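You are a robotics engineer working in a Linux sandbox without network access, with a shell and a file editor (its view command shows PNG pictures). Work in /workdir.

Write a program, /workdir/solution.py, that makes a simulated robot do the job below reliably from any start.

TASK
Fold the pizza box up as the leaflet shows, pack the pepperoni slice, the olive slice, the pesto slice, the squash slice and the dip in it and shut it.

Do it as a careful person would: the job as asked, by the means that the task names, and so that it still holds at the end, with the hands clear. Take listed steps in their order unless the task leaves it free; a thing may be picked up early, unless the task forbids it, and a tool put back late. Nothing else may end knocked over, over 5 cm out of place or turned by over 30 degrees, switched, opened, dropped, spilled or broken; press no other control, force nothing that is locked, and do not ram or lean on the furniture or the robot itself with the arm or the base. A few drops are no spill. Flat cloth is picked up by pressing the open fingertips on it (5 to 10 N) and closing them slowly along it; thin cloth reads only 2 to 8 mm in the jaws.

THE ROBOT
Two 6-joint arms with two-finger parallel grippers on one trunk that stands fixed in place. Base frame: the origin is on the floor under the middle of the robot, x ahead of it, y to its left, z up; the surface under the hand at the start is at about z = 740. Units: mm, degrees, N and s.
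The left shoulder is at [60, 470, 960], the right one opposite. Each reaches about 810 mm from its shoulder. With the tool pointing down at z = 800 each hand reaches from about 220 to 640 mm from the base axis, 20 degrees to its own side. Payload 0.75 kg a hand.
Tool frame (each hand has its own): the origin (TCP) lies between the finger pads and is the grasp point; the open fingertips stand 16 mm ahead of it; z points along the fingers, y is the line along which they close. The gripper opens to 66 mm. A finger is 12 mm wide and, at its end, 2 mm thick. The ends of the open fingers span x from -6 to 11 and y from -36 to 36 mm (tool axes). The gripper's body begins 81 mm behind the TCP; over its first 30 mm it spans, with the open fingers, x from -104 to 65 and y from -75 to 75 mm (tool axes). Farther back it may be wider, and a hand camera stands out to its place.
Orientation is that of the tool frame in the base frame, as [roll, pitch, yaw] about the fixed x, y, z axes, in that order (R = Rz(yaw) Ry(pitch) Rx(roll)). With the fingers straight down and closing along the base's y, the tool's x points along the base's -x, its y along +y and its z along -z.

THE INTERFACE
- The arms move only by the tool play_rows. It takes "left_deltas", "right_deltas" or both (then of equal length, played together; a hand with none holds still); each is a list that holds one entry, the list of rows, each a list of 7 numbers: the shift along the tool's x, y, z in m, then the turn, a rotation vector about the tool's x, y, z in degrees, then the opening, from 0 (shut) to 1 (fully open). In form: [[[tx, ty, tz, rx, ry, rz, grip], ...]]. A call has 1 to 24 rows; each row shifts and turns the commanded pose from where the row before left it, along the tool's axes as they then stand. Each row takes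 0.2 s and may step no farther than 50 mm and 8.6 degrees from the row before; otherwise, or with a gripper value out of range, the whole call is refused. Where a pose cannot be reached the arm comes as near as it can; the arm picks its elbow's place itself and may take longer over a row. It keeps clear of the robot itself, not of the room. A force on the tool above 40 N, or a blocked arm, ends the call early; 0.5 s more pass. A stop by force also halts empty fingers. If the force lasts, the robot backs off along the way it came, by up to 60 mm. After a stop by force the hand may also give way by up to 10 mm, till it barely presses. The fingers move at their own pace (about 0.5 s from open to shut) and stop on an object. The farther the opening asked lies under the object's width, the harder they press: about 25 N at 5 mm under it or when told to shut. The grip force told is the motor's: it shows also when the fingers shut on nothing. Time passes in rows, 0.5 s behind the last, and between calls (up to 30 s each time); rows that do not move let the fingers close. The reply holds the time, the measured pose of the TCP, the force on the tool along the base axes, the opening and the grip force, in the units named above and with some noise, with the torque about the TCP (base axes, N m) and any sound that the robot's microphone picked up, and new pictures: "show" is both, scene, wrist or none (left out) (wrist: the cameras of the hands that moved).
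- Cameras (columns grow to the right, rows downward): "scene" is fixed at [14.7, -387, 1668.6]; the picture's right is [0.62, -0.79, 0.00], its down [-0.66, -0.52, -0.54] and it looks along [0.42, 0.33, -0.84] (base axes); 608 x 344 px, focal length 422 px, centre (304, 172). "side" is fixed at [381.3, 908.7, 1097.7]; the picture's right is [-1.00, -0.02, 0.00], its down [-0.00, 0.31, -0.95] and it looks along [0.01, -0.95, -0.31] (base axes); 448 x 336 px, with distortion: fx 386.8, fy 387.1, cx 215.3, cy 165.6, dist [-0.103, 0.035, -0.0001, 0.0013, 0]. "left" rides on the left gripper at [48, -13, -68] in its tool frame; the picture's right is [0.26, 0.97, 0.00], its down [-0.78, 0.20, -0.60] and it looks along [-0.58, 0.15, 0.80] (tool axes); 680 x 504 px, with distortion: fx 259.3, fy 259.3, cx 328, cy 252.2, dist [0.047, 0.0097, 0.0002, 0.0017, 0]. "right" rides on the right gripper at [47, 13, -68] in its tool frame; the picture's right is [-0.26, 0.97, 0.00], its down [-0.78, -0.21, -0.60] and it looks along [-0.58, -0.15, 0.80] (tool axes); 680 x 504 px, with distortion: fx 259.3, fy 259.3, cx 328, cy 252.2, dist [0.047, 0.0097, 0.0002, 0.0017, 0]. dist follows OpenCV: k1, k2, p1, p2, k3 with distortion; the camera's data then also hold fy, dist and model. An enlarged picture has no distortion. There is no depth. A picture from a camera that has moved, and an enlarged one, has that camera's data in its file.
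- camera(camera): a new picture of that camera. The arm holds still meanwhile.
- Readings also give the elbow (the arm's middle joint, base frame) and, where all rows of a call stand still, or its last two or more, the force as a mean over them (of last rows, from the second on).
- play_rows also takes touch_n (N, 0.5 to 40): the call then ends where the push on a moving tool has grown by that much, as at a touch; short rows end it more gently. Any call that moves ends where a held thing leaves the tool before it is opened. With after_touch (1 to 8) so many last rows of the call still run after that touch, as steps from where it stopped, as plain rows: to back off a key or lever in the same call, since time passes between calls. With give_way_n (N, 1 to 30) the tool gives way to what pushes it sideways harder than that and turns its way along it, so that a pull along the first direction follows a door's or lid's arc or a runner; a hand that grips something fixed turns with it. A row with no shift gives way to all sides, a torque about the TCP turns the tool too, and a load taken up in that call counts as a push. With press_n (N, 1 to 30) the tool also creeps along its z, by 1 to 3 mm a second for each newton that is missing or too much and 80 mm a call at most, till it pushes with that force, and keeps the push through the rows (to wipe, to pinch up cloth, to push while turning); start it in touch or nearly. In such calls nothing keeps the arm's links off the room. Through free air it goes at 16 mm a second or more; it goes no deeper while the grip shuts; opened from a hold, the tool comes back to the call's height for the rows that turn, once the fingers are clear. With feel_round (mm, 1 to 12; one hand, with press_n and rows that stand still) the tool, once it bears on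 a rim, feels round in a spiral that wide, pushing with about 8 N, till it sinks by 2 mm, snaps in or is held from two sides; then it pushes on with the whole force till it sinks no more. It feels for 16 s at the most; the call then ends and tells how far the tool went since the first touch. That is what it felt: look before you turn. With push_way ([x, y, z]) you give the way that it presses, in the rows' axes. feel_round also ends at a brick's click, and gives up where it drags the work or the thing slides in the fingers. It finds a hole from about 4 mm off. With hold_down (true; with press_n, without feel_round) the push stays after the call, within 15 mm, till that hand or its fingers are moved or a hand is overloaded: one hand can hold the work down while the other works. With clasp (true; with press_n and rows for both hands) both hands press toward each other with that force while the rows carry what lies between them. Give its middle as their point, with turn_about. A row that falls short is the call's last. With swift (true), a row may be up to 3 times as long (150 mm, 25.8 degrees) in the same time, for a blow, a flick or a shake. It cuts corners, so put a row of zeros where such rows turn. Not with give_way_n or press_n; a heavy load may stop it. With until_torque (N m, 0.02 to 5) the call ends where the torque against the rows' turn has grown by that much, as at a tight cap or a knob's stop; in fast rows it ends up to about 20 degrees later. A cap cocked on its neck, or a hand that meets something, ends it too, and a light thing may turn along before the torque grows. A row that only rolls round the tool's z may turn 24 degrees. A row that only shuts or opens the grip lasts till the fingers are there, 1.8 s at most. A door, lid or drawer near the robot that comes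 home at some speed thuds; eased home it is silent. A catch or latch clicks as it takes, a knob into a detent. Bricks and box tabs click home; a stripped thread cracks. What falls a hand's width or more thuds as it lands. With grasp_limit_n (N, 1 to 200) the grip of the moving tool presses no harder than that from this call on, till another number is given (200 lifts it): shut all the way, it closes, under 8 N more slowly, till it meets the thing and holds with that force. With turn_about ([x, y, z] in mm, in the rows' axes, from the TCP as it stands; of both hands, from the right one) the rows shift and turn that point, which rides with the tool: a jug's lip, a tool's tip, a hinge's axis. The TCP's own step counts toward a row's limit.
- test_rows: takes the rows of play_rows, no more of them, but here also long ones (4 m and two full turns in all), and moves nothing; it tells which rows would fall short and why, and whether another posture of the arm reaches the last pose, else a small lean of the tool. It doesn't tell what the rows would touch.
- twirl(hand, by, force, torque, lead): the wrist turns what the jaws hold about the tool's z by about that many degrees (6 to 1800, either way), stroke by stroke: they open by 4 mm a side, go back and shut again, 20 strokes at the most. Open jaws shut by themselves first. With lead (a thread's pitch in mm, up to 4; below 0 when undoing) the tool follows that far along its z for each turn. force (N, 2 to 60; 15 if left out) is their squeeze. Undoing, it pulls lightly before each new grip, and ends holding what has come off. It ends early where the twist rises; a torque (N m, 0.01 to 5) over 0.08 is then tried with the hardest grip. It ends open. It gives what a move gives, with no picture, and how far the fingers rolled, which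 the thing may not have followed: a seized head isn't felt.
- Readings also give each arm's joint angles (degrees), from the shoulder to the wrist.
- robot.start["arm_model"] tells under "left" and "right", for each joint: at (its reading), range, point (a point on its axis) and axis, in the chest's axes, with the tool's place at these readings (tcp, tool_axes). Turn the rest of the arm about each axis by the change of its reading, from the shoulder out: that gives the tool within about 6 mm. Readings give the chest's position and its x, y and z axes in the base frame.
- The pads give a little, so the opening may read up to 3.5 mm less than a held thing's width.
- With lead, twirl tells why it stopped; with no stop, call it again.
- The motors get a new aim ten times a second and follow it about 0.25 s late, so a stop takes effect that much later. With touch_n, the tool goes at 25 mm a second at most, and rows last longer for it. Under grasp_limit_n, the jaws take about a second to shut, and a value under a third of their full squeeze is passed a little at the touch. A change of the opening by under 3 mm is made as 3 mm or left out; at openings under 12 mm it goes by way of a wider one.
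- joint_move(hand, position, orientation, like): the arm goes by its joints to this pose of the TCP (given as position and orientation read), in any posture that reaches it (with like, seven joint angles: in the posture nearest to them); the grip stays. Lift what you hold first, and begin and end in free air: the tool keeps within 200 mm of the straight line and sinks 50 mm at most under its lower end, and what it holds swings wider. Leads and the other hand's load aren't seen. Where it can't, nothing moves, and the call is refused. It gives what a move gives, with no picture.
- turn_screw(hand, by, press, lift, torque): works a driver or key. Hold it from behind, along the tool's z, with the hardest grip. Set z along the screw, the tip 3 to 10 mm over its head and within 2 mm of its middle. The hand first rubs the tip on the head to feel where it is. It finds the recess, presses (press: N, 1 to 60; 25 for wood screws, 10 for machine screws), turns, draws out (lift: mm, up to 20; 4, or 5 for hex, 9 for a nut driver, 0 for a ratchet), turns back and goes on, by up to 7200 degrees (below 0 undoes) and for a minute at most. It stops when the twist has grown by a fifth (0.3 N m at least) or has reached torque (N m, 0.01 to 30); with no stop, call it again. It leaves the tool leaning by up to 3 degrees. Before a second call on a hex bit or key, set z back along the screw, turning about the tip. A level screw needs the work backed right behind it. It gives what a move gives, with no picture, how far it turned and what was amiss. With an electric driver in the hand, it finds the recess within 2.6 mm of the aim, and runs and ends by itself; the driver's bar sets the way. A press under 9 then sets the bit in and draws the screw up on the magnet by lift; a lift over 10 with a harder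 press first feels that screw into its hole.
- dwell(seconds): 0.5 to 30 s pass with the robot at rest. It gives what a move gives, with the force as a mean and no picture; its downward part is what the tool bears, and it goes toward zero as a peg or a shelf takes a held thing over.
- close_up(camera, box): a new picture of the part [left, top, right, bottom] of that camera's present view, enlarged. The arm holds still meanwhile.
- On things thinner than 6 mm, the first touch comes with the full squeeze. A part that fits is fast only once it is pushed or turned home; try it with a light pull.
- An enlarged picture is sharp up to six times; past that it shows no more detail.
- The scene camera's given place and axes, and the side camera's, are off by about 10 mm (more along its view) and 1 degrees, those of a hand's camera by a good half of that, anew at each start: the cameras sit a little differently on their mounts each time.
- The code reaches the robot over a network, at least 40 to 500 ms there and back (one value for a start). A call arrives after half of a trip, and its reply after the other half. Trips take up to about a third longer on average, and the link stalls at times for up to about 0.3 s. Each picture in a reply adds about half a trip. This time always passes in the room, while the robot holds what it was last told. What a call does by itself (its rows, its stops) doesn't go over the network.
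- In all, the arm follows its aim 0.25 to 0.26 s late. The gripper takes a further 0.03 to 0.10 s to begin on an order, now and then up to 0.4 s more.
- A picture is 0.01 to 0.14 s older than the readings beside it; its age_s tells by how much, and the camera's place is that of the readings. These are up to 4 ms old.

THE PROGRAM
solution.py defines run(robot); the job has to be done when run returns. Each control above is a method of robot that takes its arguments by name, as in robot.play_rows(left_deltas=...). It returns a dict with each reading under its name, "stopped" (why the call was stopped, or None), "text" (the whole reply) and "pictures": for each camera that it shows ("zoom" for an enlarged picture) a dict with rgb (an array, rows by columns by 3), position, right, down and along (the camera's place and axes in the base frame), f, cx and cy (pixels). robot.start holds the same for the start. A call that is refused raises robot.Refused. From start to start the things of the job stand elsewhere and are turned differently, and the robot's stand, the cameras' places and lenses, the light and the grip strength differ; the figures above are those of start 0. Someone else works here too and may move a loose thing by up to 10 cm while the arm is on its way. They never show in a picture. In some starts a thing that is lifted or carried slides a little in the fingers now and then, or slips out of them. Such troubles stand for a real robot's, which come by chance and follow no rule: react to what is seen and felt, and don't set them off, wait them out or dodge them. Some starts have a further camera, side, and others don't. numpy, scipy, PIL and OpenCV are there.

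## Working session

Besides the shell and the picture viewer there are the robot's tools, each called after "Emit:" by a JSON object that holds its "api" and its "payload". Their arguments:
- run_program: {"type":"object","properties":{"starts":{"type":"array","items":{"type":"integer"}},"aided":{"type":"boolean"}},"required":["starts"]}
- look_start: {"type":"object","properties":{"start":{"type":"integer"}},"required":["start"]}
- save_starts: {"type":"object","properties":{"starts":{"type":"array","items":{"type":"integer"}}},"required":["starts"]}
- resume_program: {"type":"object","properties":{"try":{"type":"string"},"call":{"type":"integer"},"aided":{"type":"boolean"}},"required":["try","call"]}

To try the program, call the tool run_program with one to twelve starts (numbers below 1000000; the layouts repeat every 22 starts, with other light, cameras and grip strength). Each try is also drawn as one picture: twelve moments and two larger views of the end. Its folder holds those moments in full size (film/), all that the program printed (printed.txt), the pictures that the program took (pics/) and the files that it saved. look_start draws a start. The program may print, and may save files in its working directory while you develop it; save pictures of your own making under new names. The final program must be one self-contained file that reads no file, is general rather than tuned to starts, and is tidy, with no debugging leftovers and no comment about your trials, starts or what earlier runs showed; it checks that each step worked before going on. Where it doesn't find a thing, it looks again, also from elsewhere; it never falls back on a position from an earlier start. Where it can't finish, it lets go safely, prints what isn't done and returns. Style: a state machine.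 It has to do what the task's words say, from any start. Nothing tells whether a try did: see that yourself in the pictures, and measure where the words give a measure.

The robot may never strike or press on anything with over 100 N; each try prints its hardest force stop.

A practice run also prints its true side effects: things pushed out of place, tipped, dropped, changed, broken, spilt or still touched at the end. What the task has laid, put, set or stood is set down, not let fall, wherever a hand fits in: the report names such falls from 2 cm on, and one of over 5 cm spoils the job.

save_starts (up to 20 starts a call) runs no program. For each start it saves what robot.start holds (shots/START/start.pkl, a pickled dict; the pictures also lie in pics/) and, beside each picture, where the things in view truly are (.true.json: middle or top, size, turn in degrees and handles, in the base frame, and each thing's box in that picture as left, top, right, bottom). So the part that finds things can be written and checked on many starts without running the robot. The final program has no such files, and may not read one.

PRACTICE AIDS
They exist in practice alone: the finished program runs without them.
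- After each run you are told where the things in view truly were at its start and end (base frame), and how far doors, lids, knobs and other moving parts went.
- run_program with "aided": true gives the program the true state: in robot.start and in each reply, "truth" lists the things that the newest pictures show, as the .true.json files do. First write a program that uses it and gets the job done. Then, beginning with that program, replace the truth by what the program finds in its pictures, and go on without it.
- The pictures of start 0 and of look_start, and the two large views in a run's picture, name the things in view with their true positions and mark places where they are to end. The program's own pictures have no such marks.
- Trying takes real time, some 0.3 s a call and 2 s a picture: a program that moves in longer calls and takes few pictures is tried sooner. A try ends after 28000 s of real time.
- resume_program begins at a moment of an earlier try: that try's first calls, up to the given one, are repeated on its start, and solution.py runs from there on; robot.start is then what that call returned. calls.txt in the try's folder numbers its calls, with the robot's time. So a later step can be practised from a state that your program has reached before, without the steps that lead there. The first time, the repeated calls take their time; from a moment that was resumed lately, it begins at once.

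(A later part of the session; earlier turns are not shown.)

```bash
cd /workdir; ls; ls src dev runs | head -80; wc -l src/*
```

```text
dev
pics
runs
shots
solution.py
src
start0
summ.py
dev:
an2.py
an3.py
an4.py
an5.py
an6.py
build.py
e1.py
e2.py
e3.py
e4.py
e5.py
e6.py
e7.py
ex.py
fing.py
kin.py
lib0.py
mock.py
mont.py
mot.py
off.py
rect.py
t2.py
t3.py
t4.py
t5.py
t_cal.py
t_search.py
top.py
vis0.py
x_cal.py
x_dev.py

runs:
003_start0
004_start0
005_start6
005_start8
006_start8
007_start8
008_start8
009_start8
010_start8
011_start8
012_start8
013_start8
014_start8
015_start8
016_start8
017_start14
017_start3
017_start8
018_start8
019_start8
020_start8
021_start8
022_start8
023_start8

src:
a_geom.py
b_pic.py
c_box.py
d_arms.py
e_cal.py
f_fold.py
h_job.py
  125 src/a_geom.py
  112 src/b_pic.py
  184 src/c_box.py
  185 src/d_arms.py
   78 src/e_cal.py
  164 src/f_fold.py
  207 src/h_job.py
 1055 total
```

```bash
cd /workdir; cat src/a_geom.py src/b_pic.py src/c_box.py
```

```text
"""Fold a pizza box from its flat blank, pack four slices and a dip, and shut it.

Lengths are in mm, angles in degrees, forces in N.  The box frame has its origin
in the middle of the box's floor, u across the box, v toward the lid and z up.
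"""
from collections import namedtuple
from itertools import product

import cv2
import numpy as np
from scipy.optimize import least_squares
from scipy.spatial.transform import Rotation

TABLE_Z = 740.0
UP = np.array([0.0, 0.0, 1.0])


class Trouble(Exception):
    """A step cannot be completed."""


# ---------------------------------------------------------------- geometry

def sin(a):
    return np.sin(np.radians(a))


def cos(a):
    return np.cos(np.radians(a))


def norm(v):
    return float(np.linalg.norm(v))


def wrap(a, period=360.0):
    return (a + period / 2) % period - period / 2


def turn(vector):
    return cv2.Rodrigues(np.radians(np.asarray(vector, float)))[0]


def turn_of(matrix):
    return Rotation.from_matrix(matrix).as_rotvec(degrees=True)


def rot_x(a):
    return turn([a, 0, 0])


def rot_y(a):
    return turn([0, a, 0])


def rot_z(a):
    return turn([0, 0, a])


class Frame:
    """A rigid placement; calling it maps points from it to its parent."""

    def __init__(self, axes=np.eye(3), origin=(0, 0, 0)):
        self.axes, self.origin = np.array(axes, float), np.array(origin, float)

    def __call__(self, points):
        return np.asarray(points, float) @ self.axes.T + self.origin

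    def __matmul__(self, other):
        return Frame(self.axes @ other.axes, self(other.origin))

    @property
    def inverse(self):
        return Frame(self.axes.T, -self.axes.T @ self.origin)

    @property
    def yaw(self):
        return np.degrees(np.arctan2(self.axes[1, 0], self.axes[0, 0]))


# -------------------------------------------------------------- kinematics

UPPER_ARM = np.array([60.0, 0.0, 300.0])
FOREARM = 300.0
WRIST_TO_TCP = 199.7
TCP_TO_TIP = np.array([2.4, 0.0, 16.0])
OPEN = 66.0
FLANGE_TO_TOOL = rot_y(90)


def chain(shoulder, side, q):
    """The TCP frame, and a point and the direction of each joint's axis."""
    waist = rot_z(side * q[0])
    elbow = shoulder + waist @ rot_y(q[1]) @ UPPER_ARM
    forearm = waist @ rot_y(q[1] + q[2] - 90)
    wrist = elbow + forearm[:, 0] * FOREARM
    rolled = forearm @ rot_x(side * q[3])
    axes = rolled @ rot_y(q[4]) @ rot_x(side * q[5]) @ FLANGE_TO_TOOL
    points = np.array([shoulder, shoulder, elbow, wrist, wrist, wrist])
    ways = np.array([side * UP, waist[:, 1], waist[:, 1], side * forearm[:, 0], rolled[:, 1], side * axes[:, 2]])
    return Frame(axes, wrist + axes[:, 2] * WRIST_TO_TCP), points, ways


def joints_for(shoulder, side, tcp, like):
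    """The joint angles nearest to `like` that give this TCP frame."""
    wrist = tcp([0, 0, -WRIST_TO_TCP]) - shoulder
    upper, kink = norm(UPPER_ARM), np.degrees(np.arctan2(UPPER_ARM[0], UPPER_ARM[2]))
    waist = np.degrees(np.arctan2(wrist[1], wrist[0]))
    bend = np.degrees(np.arccos(np.clip((wrist @ wrist - upper**2 - FOREARM**2) / (2 * upper * FOREARM), -1, 1)))
    lean = np.degrees(np.arctan2(norm(wrist[:2]), wrist[2])
                      - np.arctan2(FOREARM * sin(bend), upper + FOREARM * cos(bend)))
    m = (rot_z(waist) @ rot_y(lean + bend - 90)).T @ tcp.axes @ FLANGE_TO_TOOL.T
    roll, pitch, spin = np.degrees([np.arctan2(m[1, 0], -m[2, 0]), np.arccos(np.clip(m[0, 0], -1, 1)),
                                    np.arctan2(m[0, 1], m[0, 2])])
    arm = [side * waist, lean - kink, bend + kink]
    options = (np.array(arm + [side * roll, pitch, side * spin]),
               np.array(arm + [wrap(side * roll + 180), -pitch, wrap(side * spin + 180)]))
    return min(options, key=lambda q: np.abs(q - like)[3:5].sum())


def hand_axes(facing, toward=0.0, tilt=0.0):
    """Fingers down and the camera looking to azimuth `facing`, then tilted to point to azimuth `toward`."""
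    return turn(np.array([sin(toward), -cos(toward), 0]) * tilt) @ rot_z(facing) @ np.diag([-1.0, 1.0, -1.0])


# ---------------------------------------------------------------- pictures

class Picture:
    """A camera's picture; `frame` places the camera (x right, y down, z ahead)."""

    def __init__(self, data, frame=None):
        self.rgb = cv2.GaussianBlur(np.asarray(data["rgb"], np.float32), (0, 0), 0.7)
        self.size = np.array(self.rgb.shape[1::-1])
        self.focal = np.array([data["f"], data.get("fy") or data["f"]])
        self.centre = np.array([data["cx"], data["cy"]]) - 0.5
        self.dist = np.zeros(5) if data.get("dist") is None else np.array(data["dist"], float)
        u, _, v = np.linalg.svd(np.array([data["right"], data["down"], data["along"]], float).T)
        self.frame = frame or Frame(u @ v, data["position"])
        self.blocked = np.zeros(self.rgb.shape[:2], np.uint8)

    def block_fingers(self, mount, gap):
        """Mark where the camera's own hand hides the view."""
        for finger in (-1, 1):
            solid = [[x + slope_x * back, finger * (gap / 2 + y + slope_y * back), 17 - back]
                     for back in range(0, 70, 10) for x, slope_x in ((-4, -0.34), (9, 0.21))
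                     for y, slope_y in ((-1, 0.09), (3, 0.41))]
            pixels = np.round(self.project(mount.inverse(solid))).astype(np.int32)
            cv2.fillConvexPoly(self.blocked, cv2.convexHull(pixels), 1)

    def project(self, points):
        """Pixels of points given in the camera's frame."""
        k1, k2, p1, p2, k3 = self.dist
        depth = np.maximum(points[..., 2], 1.0)
        x, y = np.clip(points[..., 0] / depth, -9, 9), np.clip(points[..., 1] / depth, -9, 9)
        r2 = np.minimum(x * x + y * y, 4.0)
        gain = 1 + r2 * (k1 + r2 * (k2 + r2 * k3))
        bent = [x * gain + 2 * p1 * x * y + p2 * (r2 + 2 * x * x), y * gain + p1 * (r2 + 2 * y * y) + 2 * p2 * x * y]
        return np.stack(bent, -1) * self.focal + self.centre

    def pixels(self, points):
        return self.project(self.frame.inverse(points))

    def shows(self, pixels, margin=4):
        inside = np.all((pixels > margin) & (pixels < self.size - 1 - margin), -1)
        index = np.where(inside[..., None], pixels, 0).astype(int)
        return inside & (self.blocked[index[..., 1], index[..., 0]] == 0)

    def colours(self, pixels):
        return sample(self.rgb, pixels)


def sample(image, pixels):
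    pixels = pixels.astype(np.float32)
    return cv2.remap(image, pixels[..., 0], pixels[..., 1], cv2.INTER_LINEAR, borderMode=cv2.BORDER_CONSTANT)


def strongest(score, offsets, spread):
    """Per row: the sub-pixel offset of the best score, favouring small offsets, and that score."""
    k = np.clip(np.argmax(score * np.exp(-0.5 * (offsets / spread)**2), 1), 1, len(offsets) - 2)
    a, b, c = (score[np.arange(len(k)), k + i] for i in (-1, 0, 1))
    return offsets[k] + (offsets[1] - offsets[0]) * np.clip(0.5 * (a - c) / (a - 2 * b + c - 1e-6), -1, 1), b


def robust_step(residual, x, spread, noise):
    """One Gauss-Newton step with a zero-mean prior; returns the new x and its information matrix."""
    r = residual(x)
    jacobian = np.stack([(residual(x + 0.01 * e) - r) / 0.01 for e in np.eye(len(x))], 1)
    weight = 1 / (1 + (r / (2 * noise))**2) / (3 * noise**2)
    prior = np.diag(1 / np.asarray(spread, float)**2)
    information = jacobian.T @ (jacobian * weight[:, None]) + prior
    return x - np.linalg.solve(information, jacobian.T @ (weight * r) + prior @ x), information


def fingertip_edges():
    """Points on the open fingertips' outline, and its direction there, in the TCP frame."""
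    back = np.arange(2.0, 27.0, 2.0)[:, None]
    edges = (([7.37, 35.0, 16.0], [0.21, 0.41, -1.0], back, 1), ([-2.5, 33.0, 16.0], [1.0, 0.0, 0.0], back[:8] / 2, 1),
             ([-2.5, 33.0, 16.0], [-0.34, 0.09, -1.0], back, -1))
    points, ways = [], []
    for finger in (-1, 1):
        for start, way, lengths, sense in edges:
            points.append((start + lengths * way) * [1, finger, 1])
            ways.append(np.ones_like(lengths) * way * [1, finger, 1] * sense * finger)
    return np.vstack(points), np.vstack(ways)


def fit_mount(pictures, mount):
    """Correct a hand camera's mount by its own open fingertips; returns the correction and its information."""
    points, ways = fingertip_edges()
    picture = pictures[0]
    not_finger = np.mean([np.abs(p.rgb[..., 0] - p.rgb[..., 2]) + p.rgb.mean(-1) / 2 for p in pictures], 0)

    def outline(x, where=points):
        return picture.project(corrected(mount, x).inverse(where))

    def refine(x):
        for reach in (12, 8, 5, 3, 2):
            along = outline(x, points + 0.1 * ways) - outline(x)
            normal = along[:, ::-1] * [1, -1] / np.linalg.norm(along, axis=1)[:, None]
            offsets = np.arange(-reach - 2, reach + 2.1, 0.5)
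            profile = sample(not_finger, outline(x)[:, None] + offsets[:, None] * normal[:, None])
            offset, strength = strongest(profile[:, 4:] - profile[:, :-4], offsets[2:-2], reach)
            edge = outline(x) + offset[:, None] * normal
            for _ in range(3):
                x, information = robust_step(lambda y: ((outline(y) - edge) * normal).sum(1)[strength > 4],
                                             x, [0.5] * 3 + [5] * 3, max(0.3, reach / 6))
        return strength[np.abs(offset) < 0.7].sum(), x, information

    starts = [np.array([0, 0, 0, dx, dy, 0.0]) for dx in (-8, 0, 8) for dy in (-7, 0, 7)]
    return max(map(refine, starts), key=lambda fit: fit[0])[1:]


def corrected(frame, x):
    """The frame turned about its own origin by x[:3] and shifted by x[3:], both in its parent's axes."""
    return Frame(turn(x[:3]) @ frame.axes, frame.origin + x[3:6])


# ----------------------------------------------------------------- the box

CARD = 1.7
FLOOR_Z = TABLE_Z + CARD / 2
Panel = namedtuple("Panel", "parent pivot axis outline")


def both_halves(half):
    return half + other_half(half)


def other_half(outline):
    return [(-u, v) for u, v in reversed(outline)]


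SIDE = [(91.3, -93.3), (141.6, -93.3), (141.6, 93.3), (91.3, 93.3)]
FRONT_EAR = [(93.8, -152.7), (130, -152.7), (140.3, -132), (140.3, -92.8), (93.8, -92.8)]
BACK_EAR = [(93.8, 92.8), (140.3, 92.8), (140.3, 130.5), (130.3, 150), (93.8, 150)]
WING = [(86.2, 152.3), (93, 153.5), (101, 158.5), (109, 166), (117, 176.5), (124, 188), (130.3, 200),
        (130.3, 307), (87.5, 323), (86.2, 323)]
INNER = [(33, -201), (35, -203.3), (66, -203.3), (68, -201), (85.5, -201), (88.7, -152)]
PANELS = {
    "floor": Panel(None, None, None, both_halves([(91.3, -95.7), (91.3, 95.7)])),
    "far side": Panel("floor", (91.3, 0), (0, -1), SIDE),
    "near side": Panel("floor", (-91.3, 0), (0, 1), other_half(SIDE)),
    "far front ear": Panel("far side", (117, -92.8), (-1, 0), FRONT_EAR),
    "near front ear": Panel("near side", (-117, -92.8), (-1, 0), other_half(FRONT_EAR)),
    "far back ear": Panel("far side", (117, 92.8), (1, 0), BACK_EAR),
    "near back ear": Panel("near side", (-117, 92.8), (1, 0), other_half(BACK_EAR)),
    "front wall": Panel("floor", (0, -95.7), (-1, 0), both_halves([(92.3, -146.2), (92.3, -95.7)])),
    "wall top": Panel("front wall", (0, -146.2), (-1, 0), both_halves([(89, -152), (89, -146.2)])),
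    "inner wall": Panel("wall top", (0, -152), (-1, 0), both_halves(INNER)),
    "back wall": Panel("floor", (0, 95.7), (1, 0), both_halves([(91.7, 95.7), (91.7, 146.5)])),
    "lid": Panel("back wall", (0, 146.5), (1, 0), both_halves([(87.5, 146.5), (87.5, 329.5)])),
    "far wing": Panel("lid", (86.2, 238), (0, -1), WING),
    "near wing": Panel("lid", (-86.2, 238), (0, 1), other_half(WING)),
    "lid flap": Panel("lid", (0, 329.5), (1, 0), both_halves([(82.3, 329.5), (71.3, 372.5)])),
}


def rim(outline, spacing=5.0):
    """Points round an outline, and the unit direction of the outline at each."""
    corners = np.array([(u, v, 0.0) for u, v in outline])
    points, ways = [], []
    for a, b in zip(corners, np.roll(corners, -1, 0)):
        count = max(1, int(norm(b - a) / spacing))
        points.append(a + (b - a) * (np.arange(count)[:, None] + 0.5) / count)
        ways.append(np.tile((b - a) / norm(b - a), (count, 1)))
    return np.vstack(points), np.vstack(ways)


RIMS = {name: rim(panel.outline) for name, panel in PANELS.items()}
RIM_PANEL = np.concatenate([[name] * len(points) for name, (points, _) in RIMS.items()])


def panel_frames(angles):
    frames = {"floor": Frame()}
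    for name, panel in PANELS.items():
        if panel.parent:
            axes, pivot = turn(np.array([*panel.axis, 0.0]) * angles.get(name, 0.0)), np.array([*panel.pivot, 0.0])
            frames[name] = frames[panel.parent] @ Frame(axes, pivot - axes @ pivot)
    return frames


def rim_points(angles, face=0.0, along=0.0):
    """All rim points in the box frame, moved toward the inner face and along the rim by these lengths."""
    frames = panel_frames(angles)
    face = np.broadcast_to(face, len(RIM_PANEL))
    return np.vstack([frames[name](points + along * ways + face[RIM_PANEL == name, None] * UP)
                      for name, (points, ways) in RIMS.items()])


def warmth(colours):
    """Positive on card, negative on the table, near zero on the robot."""
    return (colours[..., 0] - colours[..., 2]) / (colours.sum(-1) + 30)


def card_mask(picture, view, angles):
    """Where the box covers the picture; `view` maps the box frame to the camera's."""
    mask = np.zeros(picture.size[::-1], np.uint8)
    for face in (-CARD / 2, CARD / 2):
        points = view(rim_points(angles, face))
        pixels = np.round(picture.project(points) * 8).astype(np.int32)
        for name in PANELS:
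            chosen = (RIM_PANEL == name) & (points[:, 2] > 15)
            if chosen.sum() > 2:
                cv2.fillPoly(mask, [pixels[chosen]], 1, shift=3)
    return mask


def silhouette(picture, view, angles):
    """The rim points that lie on the box's outline in this view, their face and their outward normal."""
    middle = view(rim_points(angles))
    pixels = picture.project(middle)
    along = picture.project(view(rim_points(angles, along=0.5))) - pixels
    normal = along[:, ::-1] * [1, -1] / (np.linalg.norm(along, axis=1)[:, None] + 1e-9)
    thick = picture.project(view(rim_points(angles, CARD / 2))) - pixels
    half = np.abs((thick * normal).sum(1))[:, None]
    mask = card_mask(picture, view, angles).astype(np.float32)
    covered = [sum(sample(mask, (pixels + sense * (half + d) * normal)[None])[0] for d in (2.5, 5)) > 0.3
               for sense in (1, -1)]
    normal *= np.where(covered[0], -1, 1)[:, None]
    chosen = (covered[0] != covered[1]) & picture.shows(pixels) & (middle[:, 2] > 30)
    return chosen, np.sign((thick * normal).sum(1)) * CARD / 2, normal


def card_edges(picture, pixels, normal, reach):
    """Search along each normal for card giving way to the table; returns offsets and where one was found."""
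    offsets = np.arange(-reach - 4, reach + 4.1, 0.5)
    colours = picture.colours(pixels[:, None] + offsets[:, None] * normal[:, None])
    warm, red = warmth(colours), colours[..., 0] - colours[..., 2]
    plausible = (warm[:, :-16] > 0.06) & (warm[:, 16:] < -0.015) & (colours[:, 16:, 2] > 40)
    offset, strength = strongest((red[:, 6:-10] - red[:, 10:-6]) * plausible, offsets[8:-8], reach)
    return offset, strength > 6


Sighting = namedtuple("Sighting", "place seen angles information agree expected")


def fit_box(picture, place, angles, slack, drift=(0.01, 0.01), hinges=(), reaches=(14, 8, 4, 3, 3), guess=()):
    """Fit the box's outline to a picture.

    `slack` and `drift` give the doubt (degrees, mm) in the camera's pose and in the box's place on the
    table; `hinges` maps the creases to be measured to the doubt in their angles.  `seen` in the result is
    the box's frame as this camera's hand must take it, with the hand's own small error folded in.
    """
    hinges = dict(hinges)
    spread = [slack[0]] * 3 + [slack[1]] * 3 + [drift[0], drift[1], drift[1]] + list(hinges.values())

    def state(x):
        moved = corrected(place, [0, 0, x[6], x[7], x[8], 0])
        folded = {**angles, **{name: angles.get(name, 0.0) + d for name, d in zip(hinges, x[9:])}}
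        return moved, corrected(picture.frame, x).inverse @ moved, folded

    x = np.concatenate([guess, np.zeros(len(spread) - len(guess))])
    for reach in reaches:
        _, view, folded = state(x)
        chosen, face, normal = silhouette(picture, view, folded)
        if chosen.sum() < 8:
            return None
        fixed = rim_points(angles, face)

        def outline(y):
            _, view, folded = state(y)
            return picture.project(view(rim_points(folded, face) if hinges else fixed))[chosen]

        normal = normal[chosen]
        offset, found = card_edges(picture, outline(x), normal, reach)
        edge = outline(x) + offset[:, None] * normal
        for _ in range(3):
            x, information = robust_step(lambda y: ((outline(y) - edge) * normal).sum(1)[found],
                                         x, spread, max(0.4, reach / 8))
    moved, view, folded = state(x)
    good = found & (np.abs(((outline(x) - edge) * normal).sum(1)) < 1.2)
    return Sighting(moved, picture.frame @ view, folded, information, RIM_PANEL[chosen][good], RIM_PANEL[chosen])


def best_fit(fits):
    return max(filter(None, fits), key=lambda s: len(s.agree) - 0.3 * len(s.expected), default=None)


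def search_blank(picture):
    """The place on the table at which the flat blank best matches this picture."""
    cell, half = 5.0, 80
    xs, ys = np.arange(-150, 950, cell), np.arange(-560, 660, cell)
    ground = picture.frame.inverse(np.stack(np.broadcast_arrays(xs[None], ys[:, None], TABLE_Z), -1))
    pixels = picture.project(ground)
    warm = warmth(picture.colours(pixels)) * (picture.shows(pixels) & (ground[..., 2] > 50))
    evidence = (warm > 0.07) * 1.0 - (warm < -0.03) * 1.5
    best = (-np.inf, None)
    for yaw in range(-60, 61, 4):
        shape = np.zeros((2 * half + 1,) * 2, np.uint8)
        for panel in PANELS.values():
            corners = np.array(panel.outline) @ rot_z(yaw)[:2, :2].T / cell + half
            cv2.fillPoly(shape, [np.round(corners).astype(np.int32)], 1)
        ring = cv2.dilate(shape, np.ones((13, 13), np.uint8)) - shape
        score = cv2.filter2D(evidence, -1, shape - 1.5 * ring, borderType=cv2.BORDER_CONSTANT)
        score[:, (xs < 230) | (xs > 620)] = score[np.abs(ys) > 220] = -np.inf
        row, column = np.unravel_index(np.argmax(score), score.shape)
        if score[row, column] > best[0]:
            best = score[row, column], Frame(rot_z(yaw), [xs[column], ys[row], FLOOR_Z])
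    return best[1]
```

```bash
cd /workdir; cat src/d_arms.py src/e_cal.py
```

```text
# ---------------------------------------------------------------- the arms

STIFFNESS = np.radians([43.0, 265.0, 227.0, 78.0, 37.0, 10.4])  # N m per degree
SAG = np.array([0.0, -0.92, -0.57, 0.0, 0.05, 0.0])  # degrees to aim past a joint's goal for its load
FRICTION = np.array([0.06, 0.7, 0.44, 0.2, 0.25, 0.3])  # degrees by which a moving joint trails
MOVING_JOINTS = [0, 1, 3, 4, 5, 6]
Way = namedtuple("Way", "tip axes jaw load contact")


def way(point, axes, gap=OPEN, finger=0, load=(0, 0, 0), jaw=None):
    """A waypoint: one fingertip (+1, -1; 0 is their middle) is at `point` and pushes with `load`."""
    point = np.array(point, float)
    return Way(point - finger * gap / 2 * axes[:, 1], axes, gap if jaw is None else jaw, np.array(load, float), point)


def between(a, b, share):
    mixed = [x + (y - x) * share for x, y in zip(a, b)]
    mixed[1] = a.axes @ turn(turn_of(a.axes.T @ b.axes) * share)
    return Way(*mixed)


def raised(target, height):
    """The waypoint without load, at this height or its own if that is greater."""
    return way([*target.tip[:2], max(target.tip[2], height)], target.axes, target.jaw)


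def read_frame(reply, hand):
    axes = Rotation.from_euler("xyz", reply[hand + "_orientation"], degrees=True).as_matrix()
    return Frame(axes, reply[hand + "_position"])


class Arm:
    """One arm, with the offsets of its joints, and aims that allow for their friction and give."""

    def __init__(self, name, start):
        self.name, self.side = name, -1.0 if name == "left" else 1.0
        model = start["arm_model"][name]
        self.shoulder = np.array(start["chest position"]) + model["point"][1]
        self.limits = np.array(model["range"])[MOVING_JOINTS].T + [[1], [-1]]
        self.offsets, self.sense, self.lever = np.zeros(6), np.zeros(6), np.ones(6)
        self.lag = np.stack([SAG, FRICTION], 1)
        self.doubt = [np.diag([0.2**2, (0.4 * friction)**2]) for friction in FRICTION]
        self.mount = read_frame(start, name).inverse @ Picture(start["pictures"][name]).frame
        self.read(start)
        self.command = read_frame(start, name)
        self.wanted = self.joints
        self.goal = way(self.tip(), self.tcp.axes, self.gap)

    def read(self, reply):
        told = np.array(reply[self.name + "_joint angles"])[MOVING_JOINTS]
        self.joints = joints_for(self.shoulder, self.side, read_frame(reply, self.name), told)
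        self.gap, self.squeeze = reply[self.name + "_gripper_width"], reply[self.name + "_grip_force"]

    def chain(self, joints):
        return chain(self.shoulder, self.side, joints)

    @property
    def tcp(self):
        return self.chain(self.joints + self.offsets)[0]

    def tip(self, finger=0):
        return self.tcp(TCP_TO_TIP + [0, finger * self.gap / 2, 0])

    def solve(self, target):
        tcp = Frame(target.axes, target.tip - target.axes @ TCP_TO_TIP)
        return np.clip(joints_for(self.shoulder, self.side, tcp, self.wanted + self.offsets) - self.offsets, *self.limits)

    def way_at(self, joints, jaw):
        tcp = self.chain(joints + self.offsets)[0]
        return way(tcp(TCP_TO_TIP), tcp.axes, jaw)

    def aim(self, target):
        """The pose to command so that the hand gets to this waypoint."""
        joints = self.solve(target)
        self.sense = np.clip(self.sense + (joints - self.wanted) / 0.25, -1, 1)
        self.wanted, self.goal = joints, target
        _, points, ways = self.chain(joints + self.offsets)
        torque = (np.cross(target.contact - points, target.load) * ways).sum(1) / 1000
        self.lever[1] = norm((points[3] - self.shoulder)[:2]) / 400
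        lag = self.lever * (self.lag[:, 0] + self.lag[:, 1] * self.sense)
        return self.chain(np.clip(joints + lag + torque / STIFFNESS, *self.limits))[0]

    def learn(self):
        """Refine each joint's sag and friction from where the arm came to rest in free air."""
        error = self.wanted - self.joints
        for k in np.flatnonzero(np.abs(self.sense) == 1):
            effect, doubt = self.lever[k] * np.array([1, self.sense[k]]), self.doubt[k] + np.diag([0.1**2, 0])
            gain = doubt @ effect / (effect @ doubt @ effect + 0.1**2)
            self.lag[k] += gain * np.clip(error[k], -1, 1)
            self.doubt[k] = doubt - np.outer(gain, effect @ doubt)
        self.sense = np.where(np.abs(error) > 0.06, np.sign(error), self.sense)

    @property
    def miss(self):
        return norm(self.tip() - self.goal.tip)

    def row(self, pose, jaw):
        step = self.command.inverse @ pose
        self.command = pose
        return [float(x) for x in (*step.origin / 1000, *turn_of(step.axes), np.clip(jaw / OPEN, 0, 1))]


class Rig:
    """Both arms and the cameras."""

    def __init__(self, robot):
        self.robot = robot
        self.left, self.right = Arm("left", robot.start), Arm("right", robot.start)
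        self.arms = {"left": self.left, "right": self.right}

    def take(self, reply):
        for arm in self.arms.values():
            arm.read(reply)
        return reply

    def move(self, paths, step=25.0, swing=6.0, rest=0, by_joints=False, **options):
        """Move arms through lists of waypoints (`paths` maps arm to list), the lists in step with each other."""
        poses = {arm: [(arm.command, arm.goal.jaw)] for arm in paths}
        for k in range(max(map(len, paths.values()))):
            legs = {arm: (arm.goal, path[min(k, len(path) - 1)], arm.wanted) for arm, path in paths.items()}
            count = max(max(norm(b.tip - a.tip) / step, norm(turn_of(a.axes.T @ b.axes)) / swing, norm(b.load - a.load) / 5,
                            np.abs(arm.solve(b) - joints).max() / 8 * by_joints, 1) for arm, (a, b, joints) in legs.items())
            count = int(np.ceil(count - 1e-6))
            for arm, (a, b, joints) in legs.items():
                end = arm.solve(b)
                for share in np.arange(1, count + 1) / count:
                    target = between(a, b, share)
                    if by_joints and share < 1:
                        target = arm.way_at(joints + (end - joints) * share, target.jaw)
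                    poses[arm].append((arm.aim(target), target.jaw))
        return self.play(poses, rest, options)

    def play(self, poses, rest, options):
        rows = {arm: [] for arm in poses}
        for k in range(1, len(next(iter(poses.values())))):
            steps = {arm: path[k - 1][0].inverse @ path[k][0] for arm, path in poses.items()}
            count = int(max(max(norm(s.origin) / 48, norm(turn_of(s.axes)) / 8.4) for s in steps.values())) + 1
            for arm, s in steps.items():
                for share in np.arange(1, count + 1) / count:
                    pose = poses[arm][k - 1][0] @ Frame(turn(turn_of(s.axes) * share), s.origin * share)
                    rows[arm].append(arm.row(pose, poses[arm][k][1]))
        for path in rows.values():
            path += [[0.0] * 6 + path[-1][6:]] * rest
        for k in range(0, len(next(iter(rows.values()))), 24):
            deltas = {arm.name + "_deltas": [path[k:k + 24]] for arm, path in rows.items()}
            reply = self.take(self.robot.play_rows(**deltas, **options))
            if reply["stopped"] or "out of reach" in reply["text"]:
                raise Trouble(f"a move was cut short: {reply['stopped'] or 'out of reach'}")
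        return reply

    def jump(self, arm, target):
        """Go to a waypoint in free air by a move that also sets the commanded pose anew."""
        arm.wanted, arm.sense = arm.solve(target), np.zeros(6)
        arm.command = arm.aim(target)
        angles = Rotation.from_matrix(arm.command.axes).as_euler("xyz", degrees=True)
        self.take(self.robot.joint_move(hand=arm.name, position=arm.command.origin.tolist(), orientation=angles.tolist(),
                                        like=np.insert(arm.wanted, 2, 0).tolist()))

    def travel(self, targets, height=100.0):
        """Take hands (`targets` maps arm to waypoint) up to a clear height, across and down."""
        paths = {}
        for arm, target in targets.items():
            top = TABLE_Z + height
            paths[arm] = [raised(arm.goal, top), raised(target, top), target]
        self.move(paths, step=40, swing=8, rest=1, by_joints=True)
        self.check(*targets)

    def check(self, *arms):
        for arm in arms:
            if arm.miss > 25:
                raise Trouble(f"the {arm.name} hand did not get to its place")
            arm.learn()

    def settle(self, arm, within=1.0):
        for _ in range(3):
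            if arm.miss > within:
                self.move({arm: [arm.goal]}, rest=1)
                self.check(arm)

    def look(self, arm):
        picture = Picture(self.robot.camera(camera=arm.name)["pictures"][arm.name], arm.tcp @ arm.mount)
        picture.block_fingers(arm.mount, arm.gap)
        return picture


# ------------------------------------------------------------- calibration

# Left-hand views of the blank: x, y, height, facing, tilted toward, tilt.  The right hand's are mirrored.
SURVEY = ((290, 40, 290, 0, 0, 0), (330, 130, 110, -45, 150, 15), (420, 230, 130, -100, -30, 15),
          (320, 250, 140, -70, 60, 25), (480, 130, 100, -125, -50, 20), (400, 30, 120, 60, -80, 25))
PARKED = (330, 330, 200, -20, 0, 0)


def station(arm, x, y, height, facing, toward, tilt):
    mirror = -arm.side
    return way([x, mirror * y, TABLE_Z + height], hand_axes(mirror * facing, mirror * toward, tilt))


class Survey:
    """Views of the flat blank, which give the joints' offsets, the cameras' mounts and the blank's place."""

    def __init__(self, arms, place):
        self.arms, self.views, self.rough, self.place = arms, [], place, place
        self.given = {arm: arm.mount for arm in arms}
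        self.mounts = {arm: (np.zeros(6), np.diag(1 / np.square([0.5] * 3 + [5.0] * 3))) for arm in arms}
        self.x = np.zeros(3 + 12 * len(arms))

    def add(self, arm, joints, picture):
        self.views.append([arm, joints, picture, None])
        self.mounts[arm] = fit_mount([p for a, _, p, _ in self.views if a is arm], self.given[arm])
        self.match(self.views[-1], 4.0)
        self.solve()

    def match(self, view, doubt):
        arm, joints, picture, _ = view
        picture.frame = arm.chain(joints + arm.offsets)[0] @ arm.mount
        starts = [(self.place, guess) for guess in np.vstack([np.zeros(3), np.eye(3) * doubt, -np.eye(3) * doubt])]
        fit = best_fit(fit_box(picture, place, {}, (4, 15), reaches=(30, 20, 12, 8, 4, 3, 3), guess=guess)
                       for place, guess in starts + [(search_blank(picture), ())])
        view[3] = None
        if fit and len(fit.agree) > max(40, len(fit.expected) / 2):
            noise = np.linalg.inv(fit.information)[:6, :6] + np.diag(np.square([0.12] * 3 + [0.6] * 3))
            view[3] = fit.seen.inverse @ picture.frame, np.linalg.cholesky(np.linalg.inv(noise)).T

    def unpack(self, x):
        own = {arm: x[3 + 12 * k:15 + 12 * k] for k, arm in enumerate(self.arms)}
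        return own, corrected(self.rough, [0, 0, *x[:3], 0])

    def misfits(self, x):
        """How far each view lies from the model, in units of its own noise."""
        own, place = self.unpack(x)
        rows = []
        for arm, joints, _, (in_box, weight) in (view for view in self.views if view[3]):
            camera = arm.chain(joints + own[arm][:6])[0] @ corrected(self.given[arm], own[arm][6:])
            found = place @ in_box
            rows.append(weight @ np.concatenate([turn_of(camera.axes @ found.axes.T), camera.origin - found.origin]))
        return np.reshape(rows, (-1, 6))

    def solve(self):
        def residual(x, trust):
            terms = [x[:3] / [3, 20, 20], (self.misfits(x) * trust[:, None]).ravel()]
            for arm, y in self.unpack(x)[0].items():
                terms += [y[:6] / 2.5, np.linalg.cholesky(self.mounts[arm][1]).T @ (y[6:] - self.mounts[arm][0])]
            return np.concatenate(terms)

        for tolerance in (30, 6, 2, 2):
            trust = 1 / np.sqrt(1 + np.mean(self.misfits(self.x)**2, 1) / tolerance**2)
            self.x = least_squares(residual, self.x, args=(trust,), method="lm", max_nfev=80).x
        own, self.place = self.unpack(self.x)
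        for arm, y in own.items():
            arm.offsets, arm.mount = y[:6], corrected(self.given[arm], y[6:])
            arm.goal = arm.way_at(arm.wanted, arm.goal.jaw)

    def finish(self):
        """Match all views anew; returns how many of each arm's views agree with the result."""
        for view in self.views:
            self.match(view, 1.0)
        self.solve()
        good = np.mean(self.misfits(self.x)**2, 1) < 6
        owners = [view[0] for view in self.views if view[3]]
        return {arm: sum(ok for ok, owner in zip(good, owners) if owner is arm) for arm in self.arms}
```

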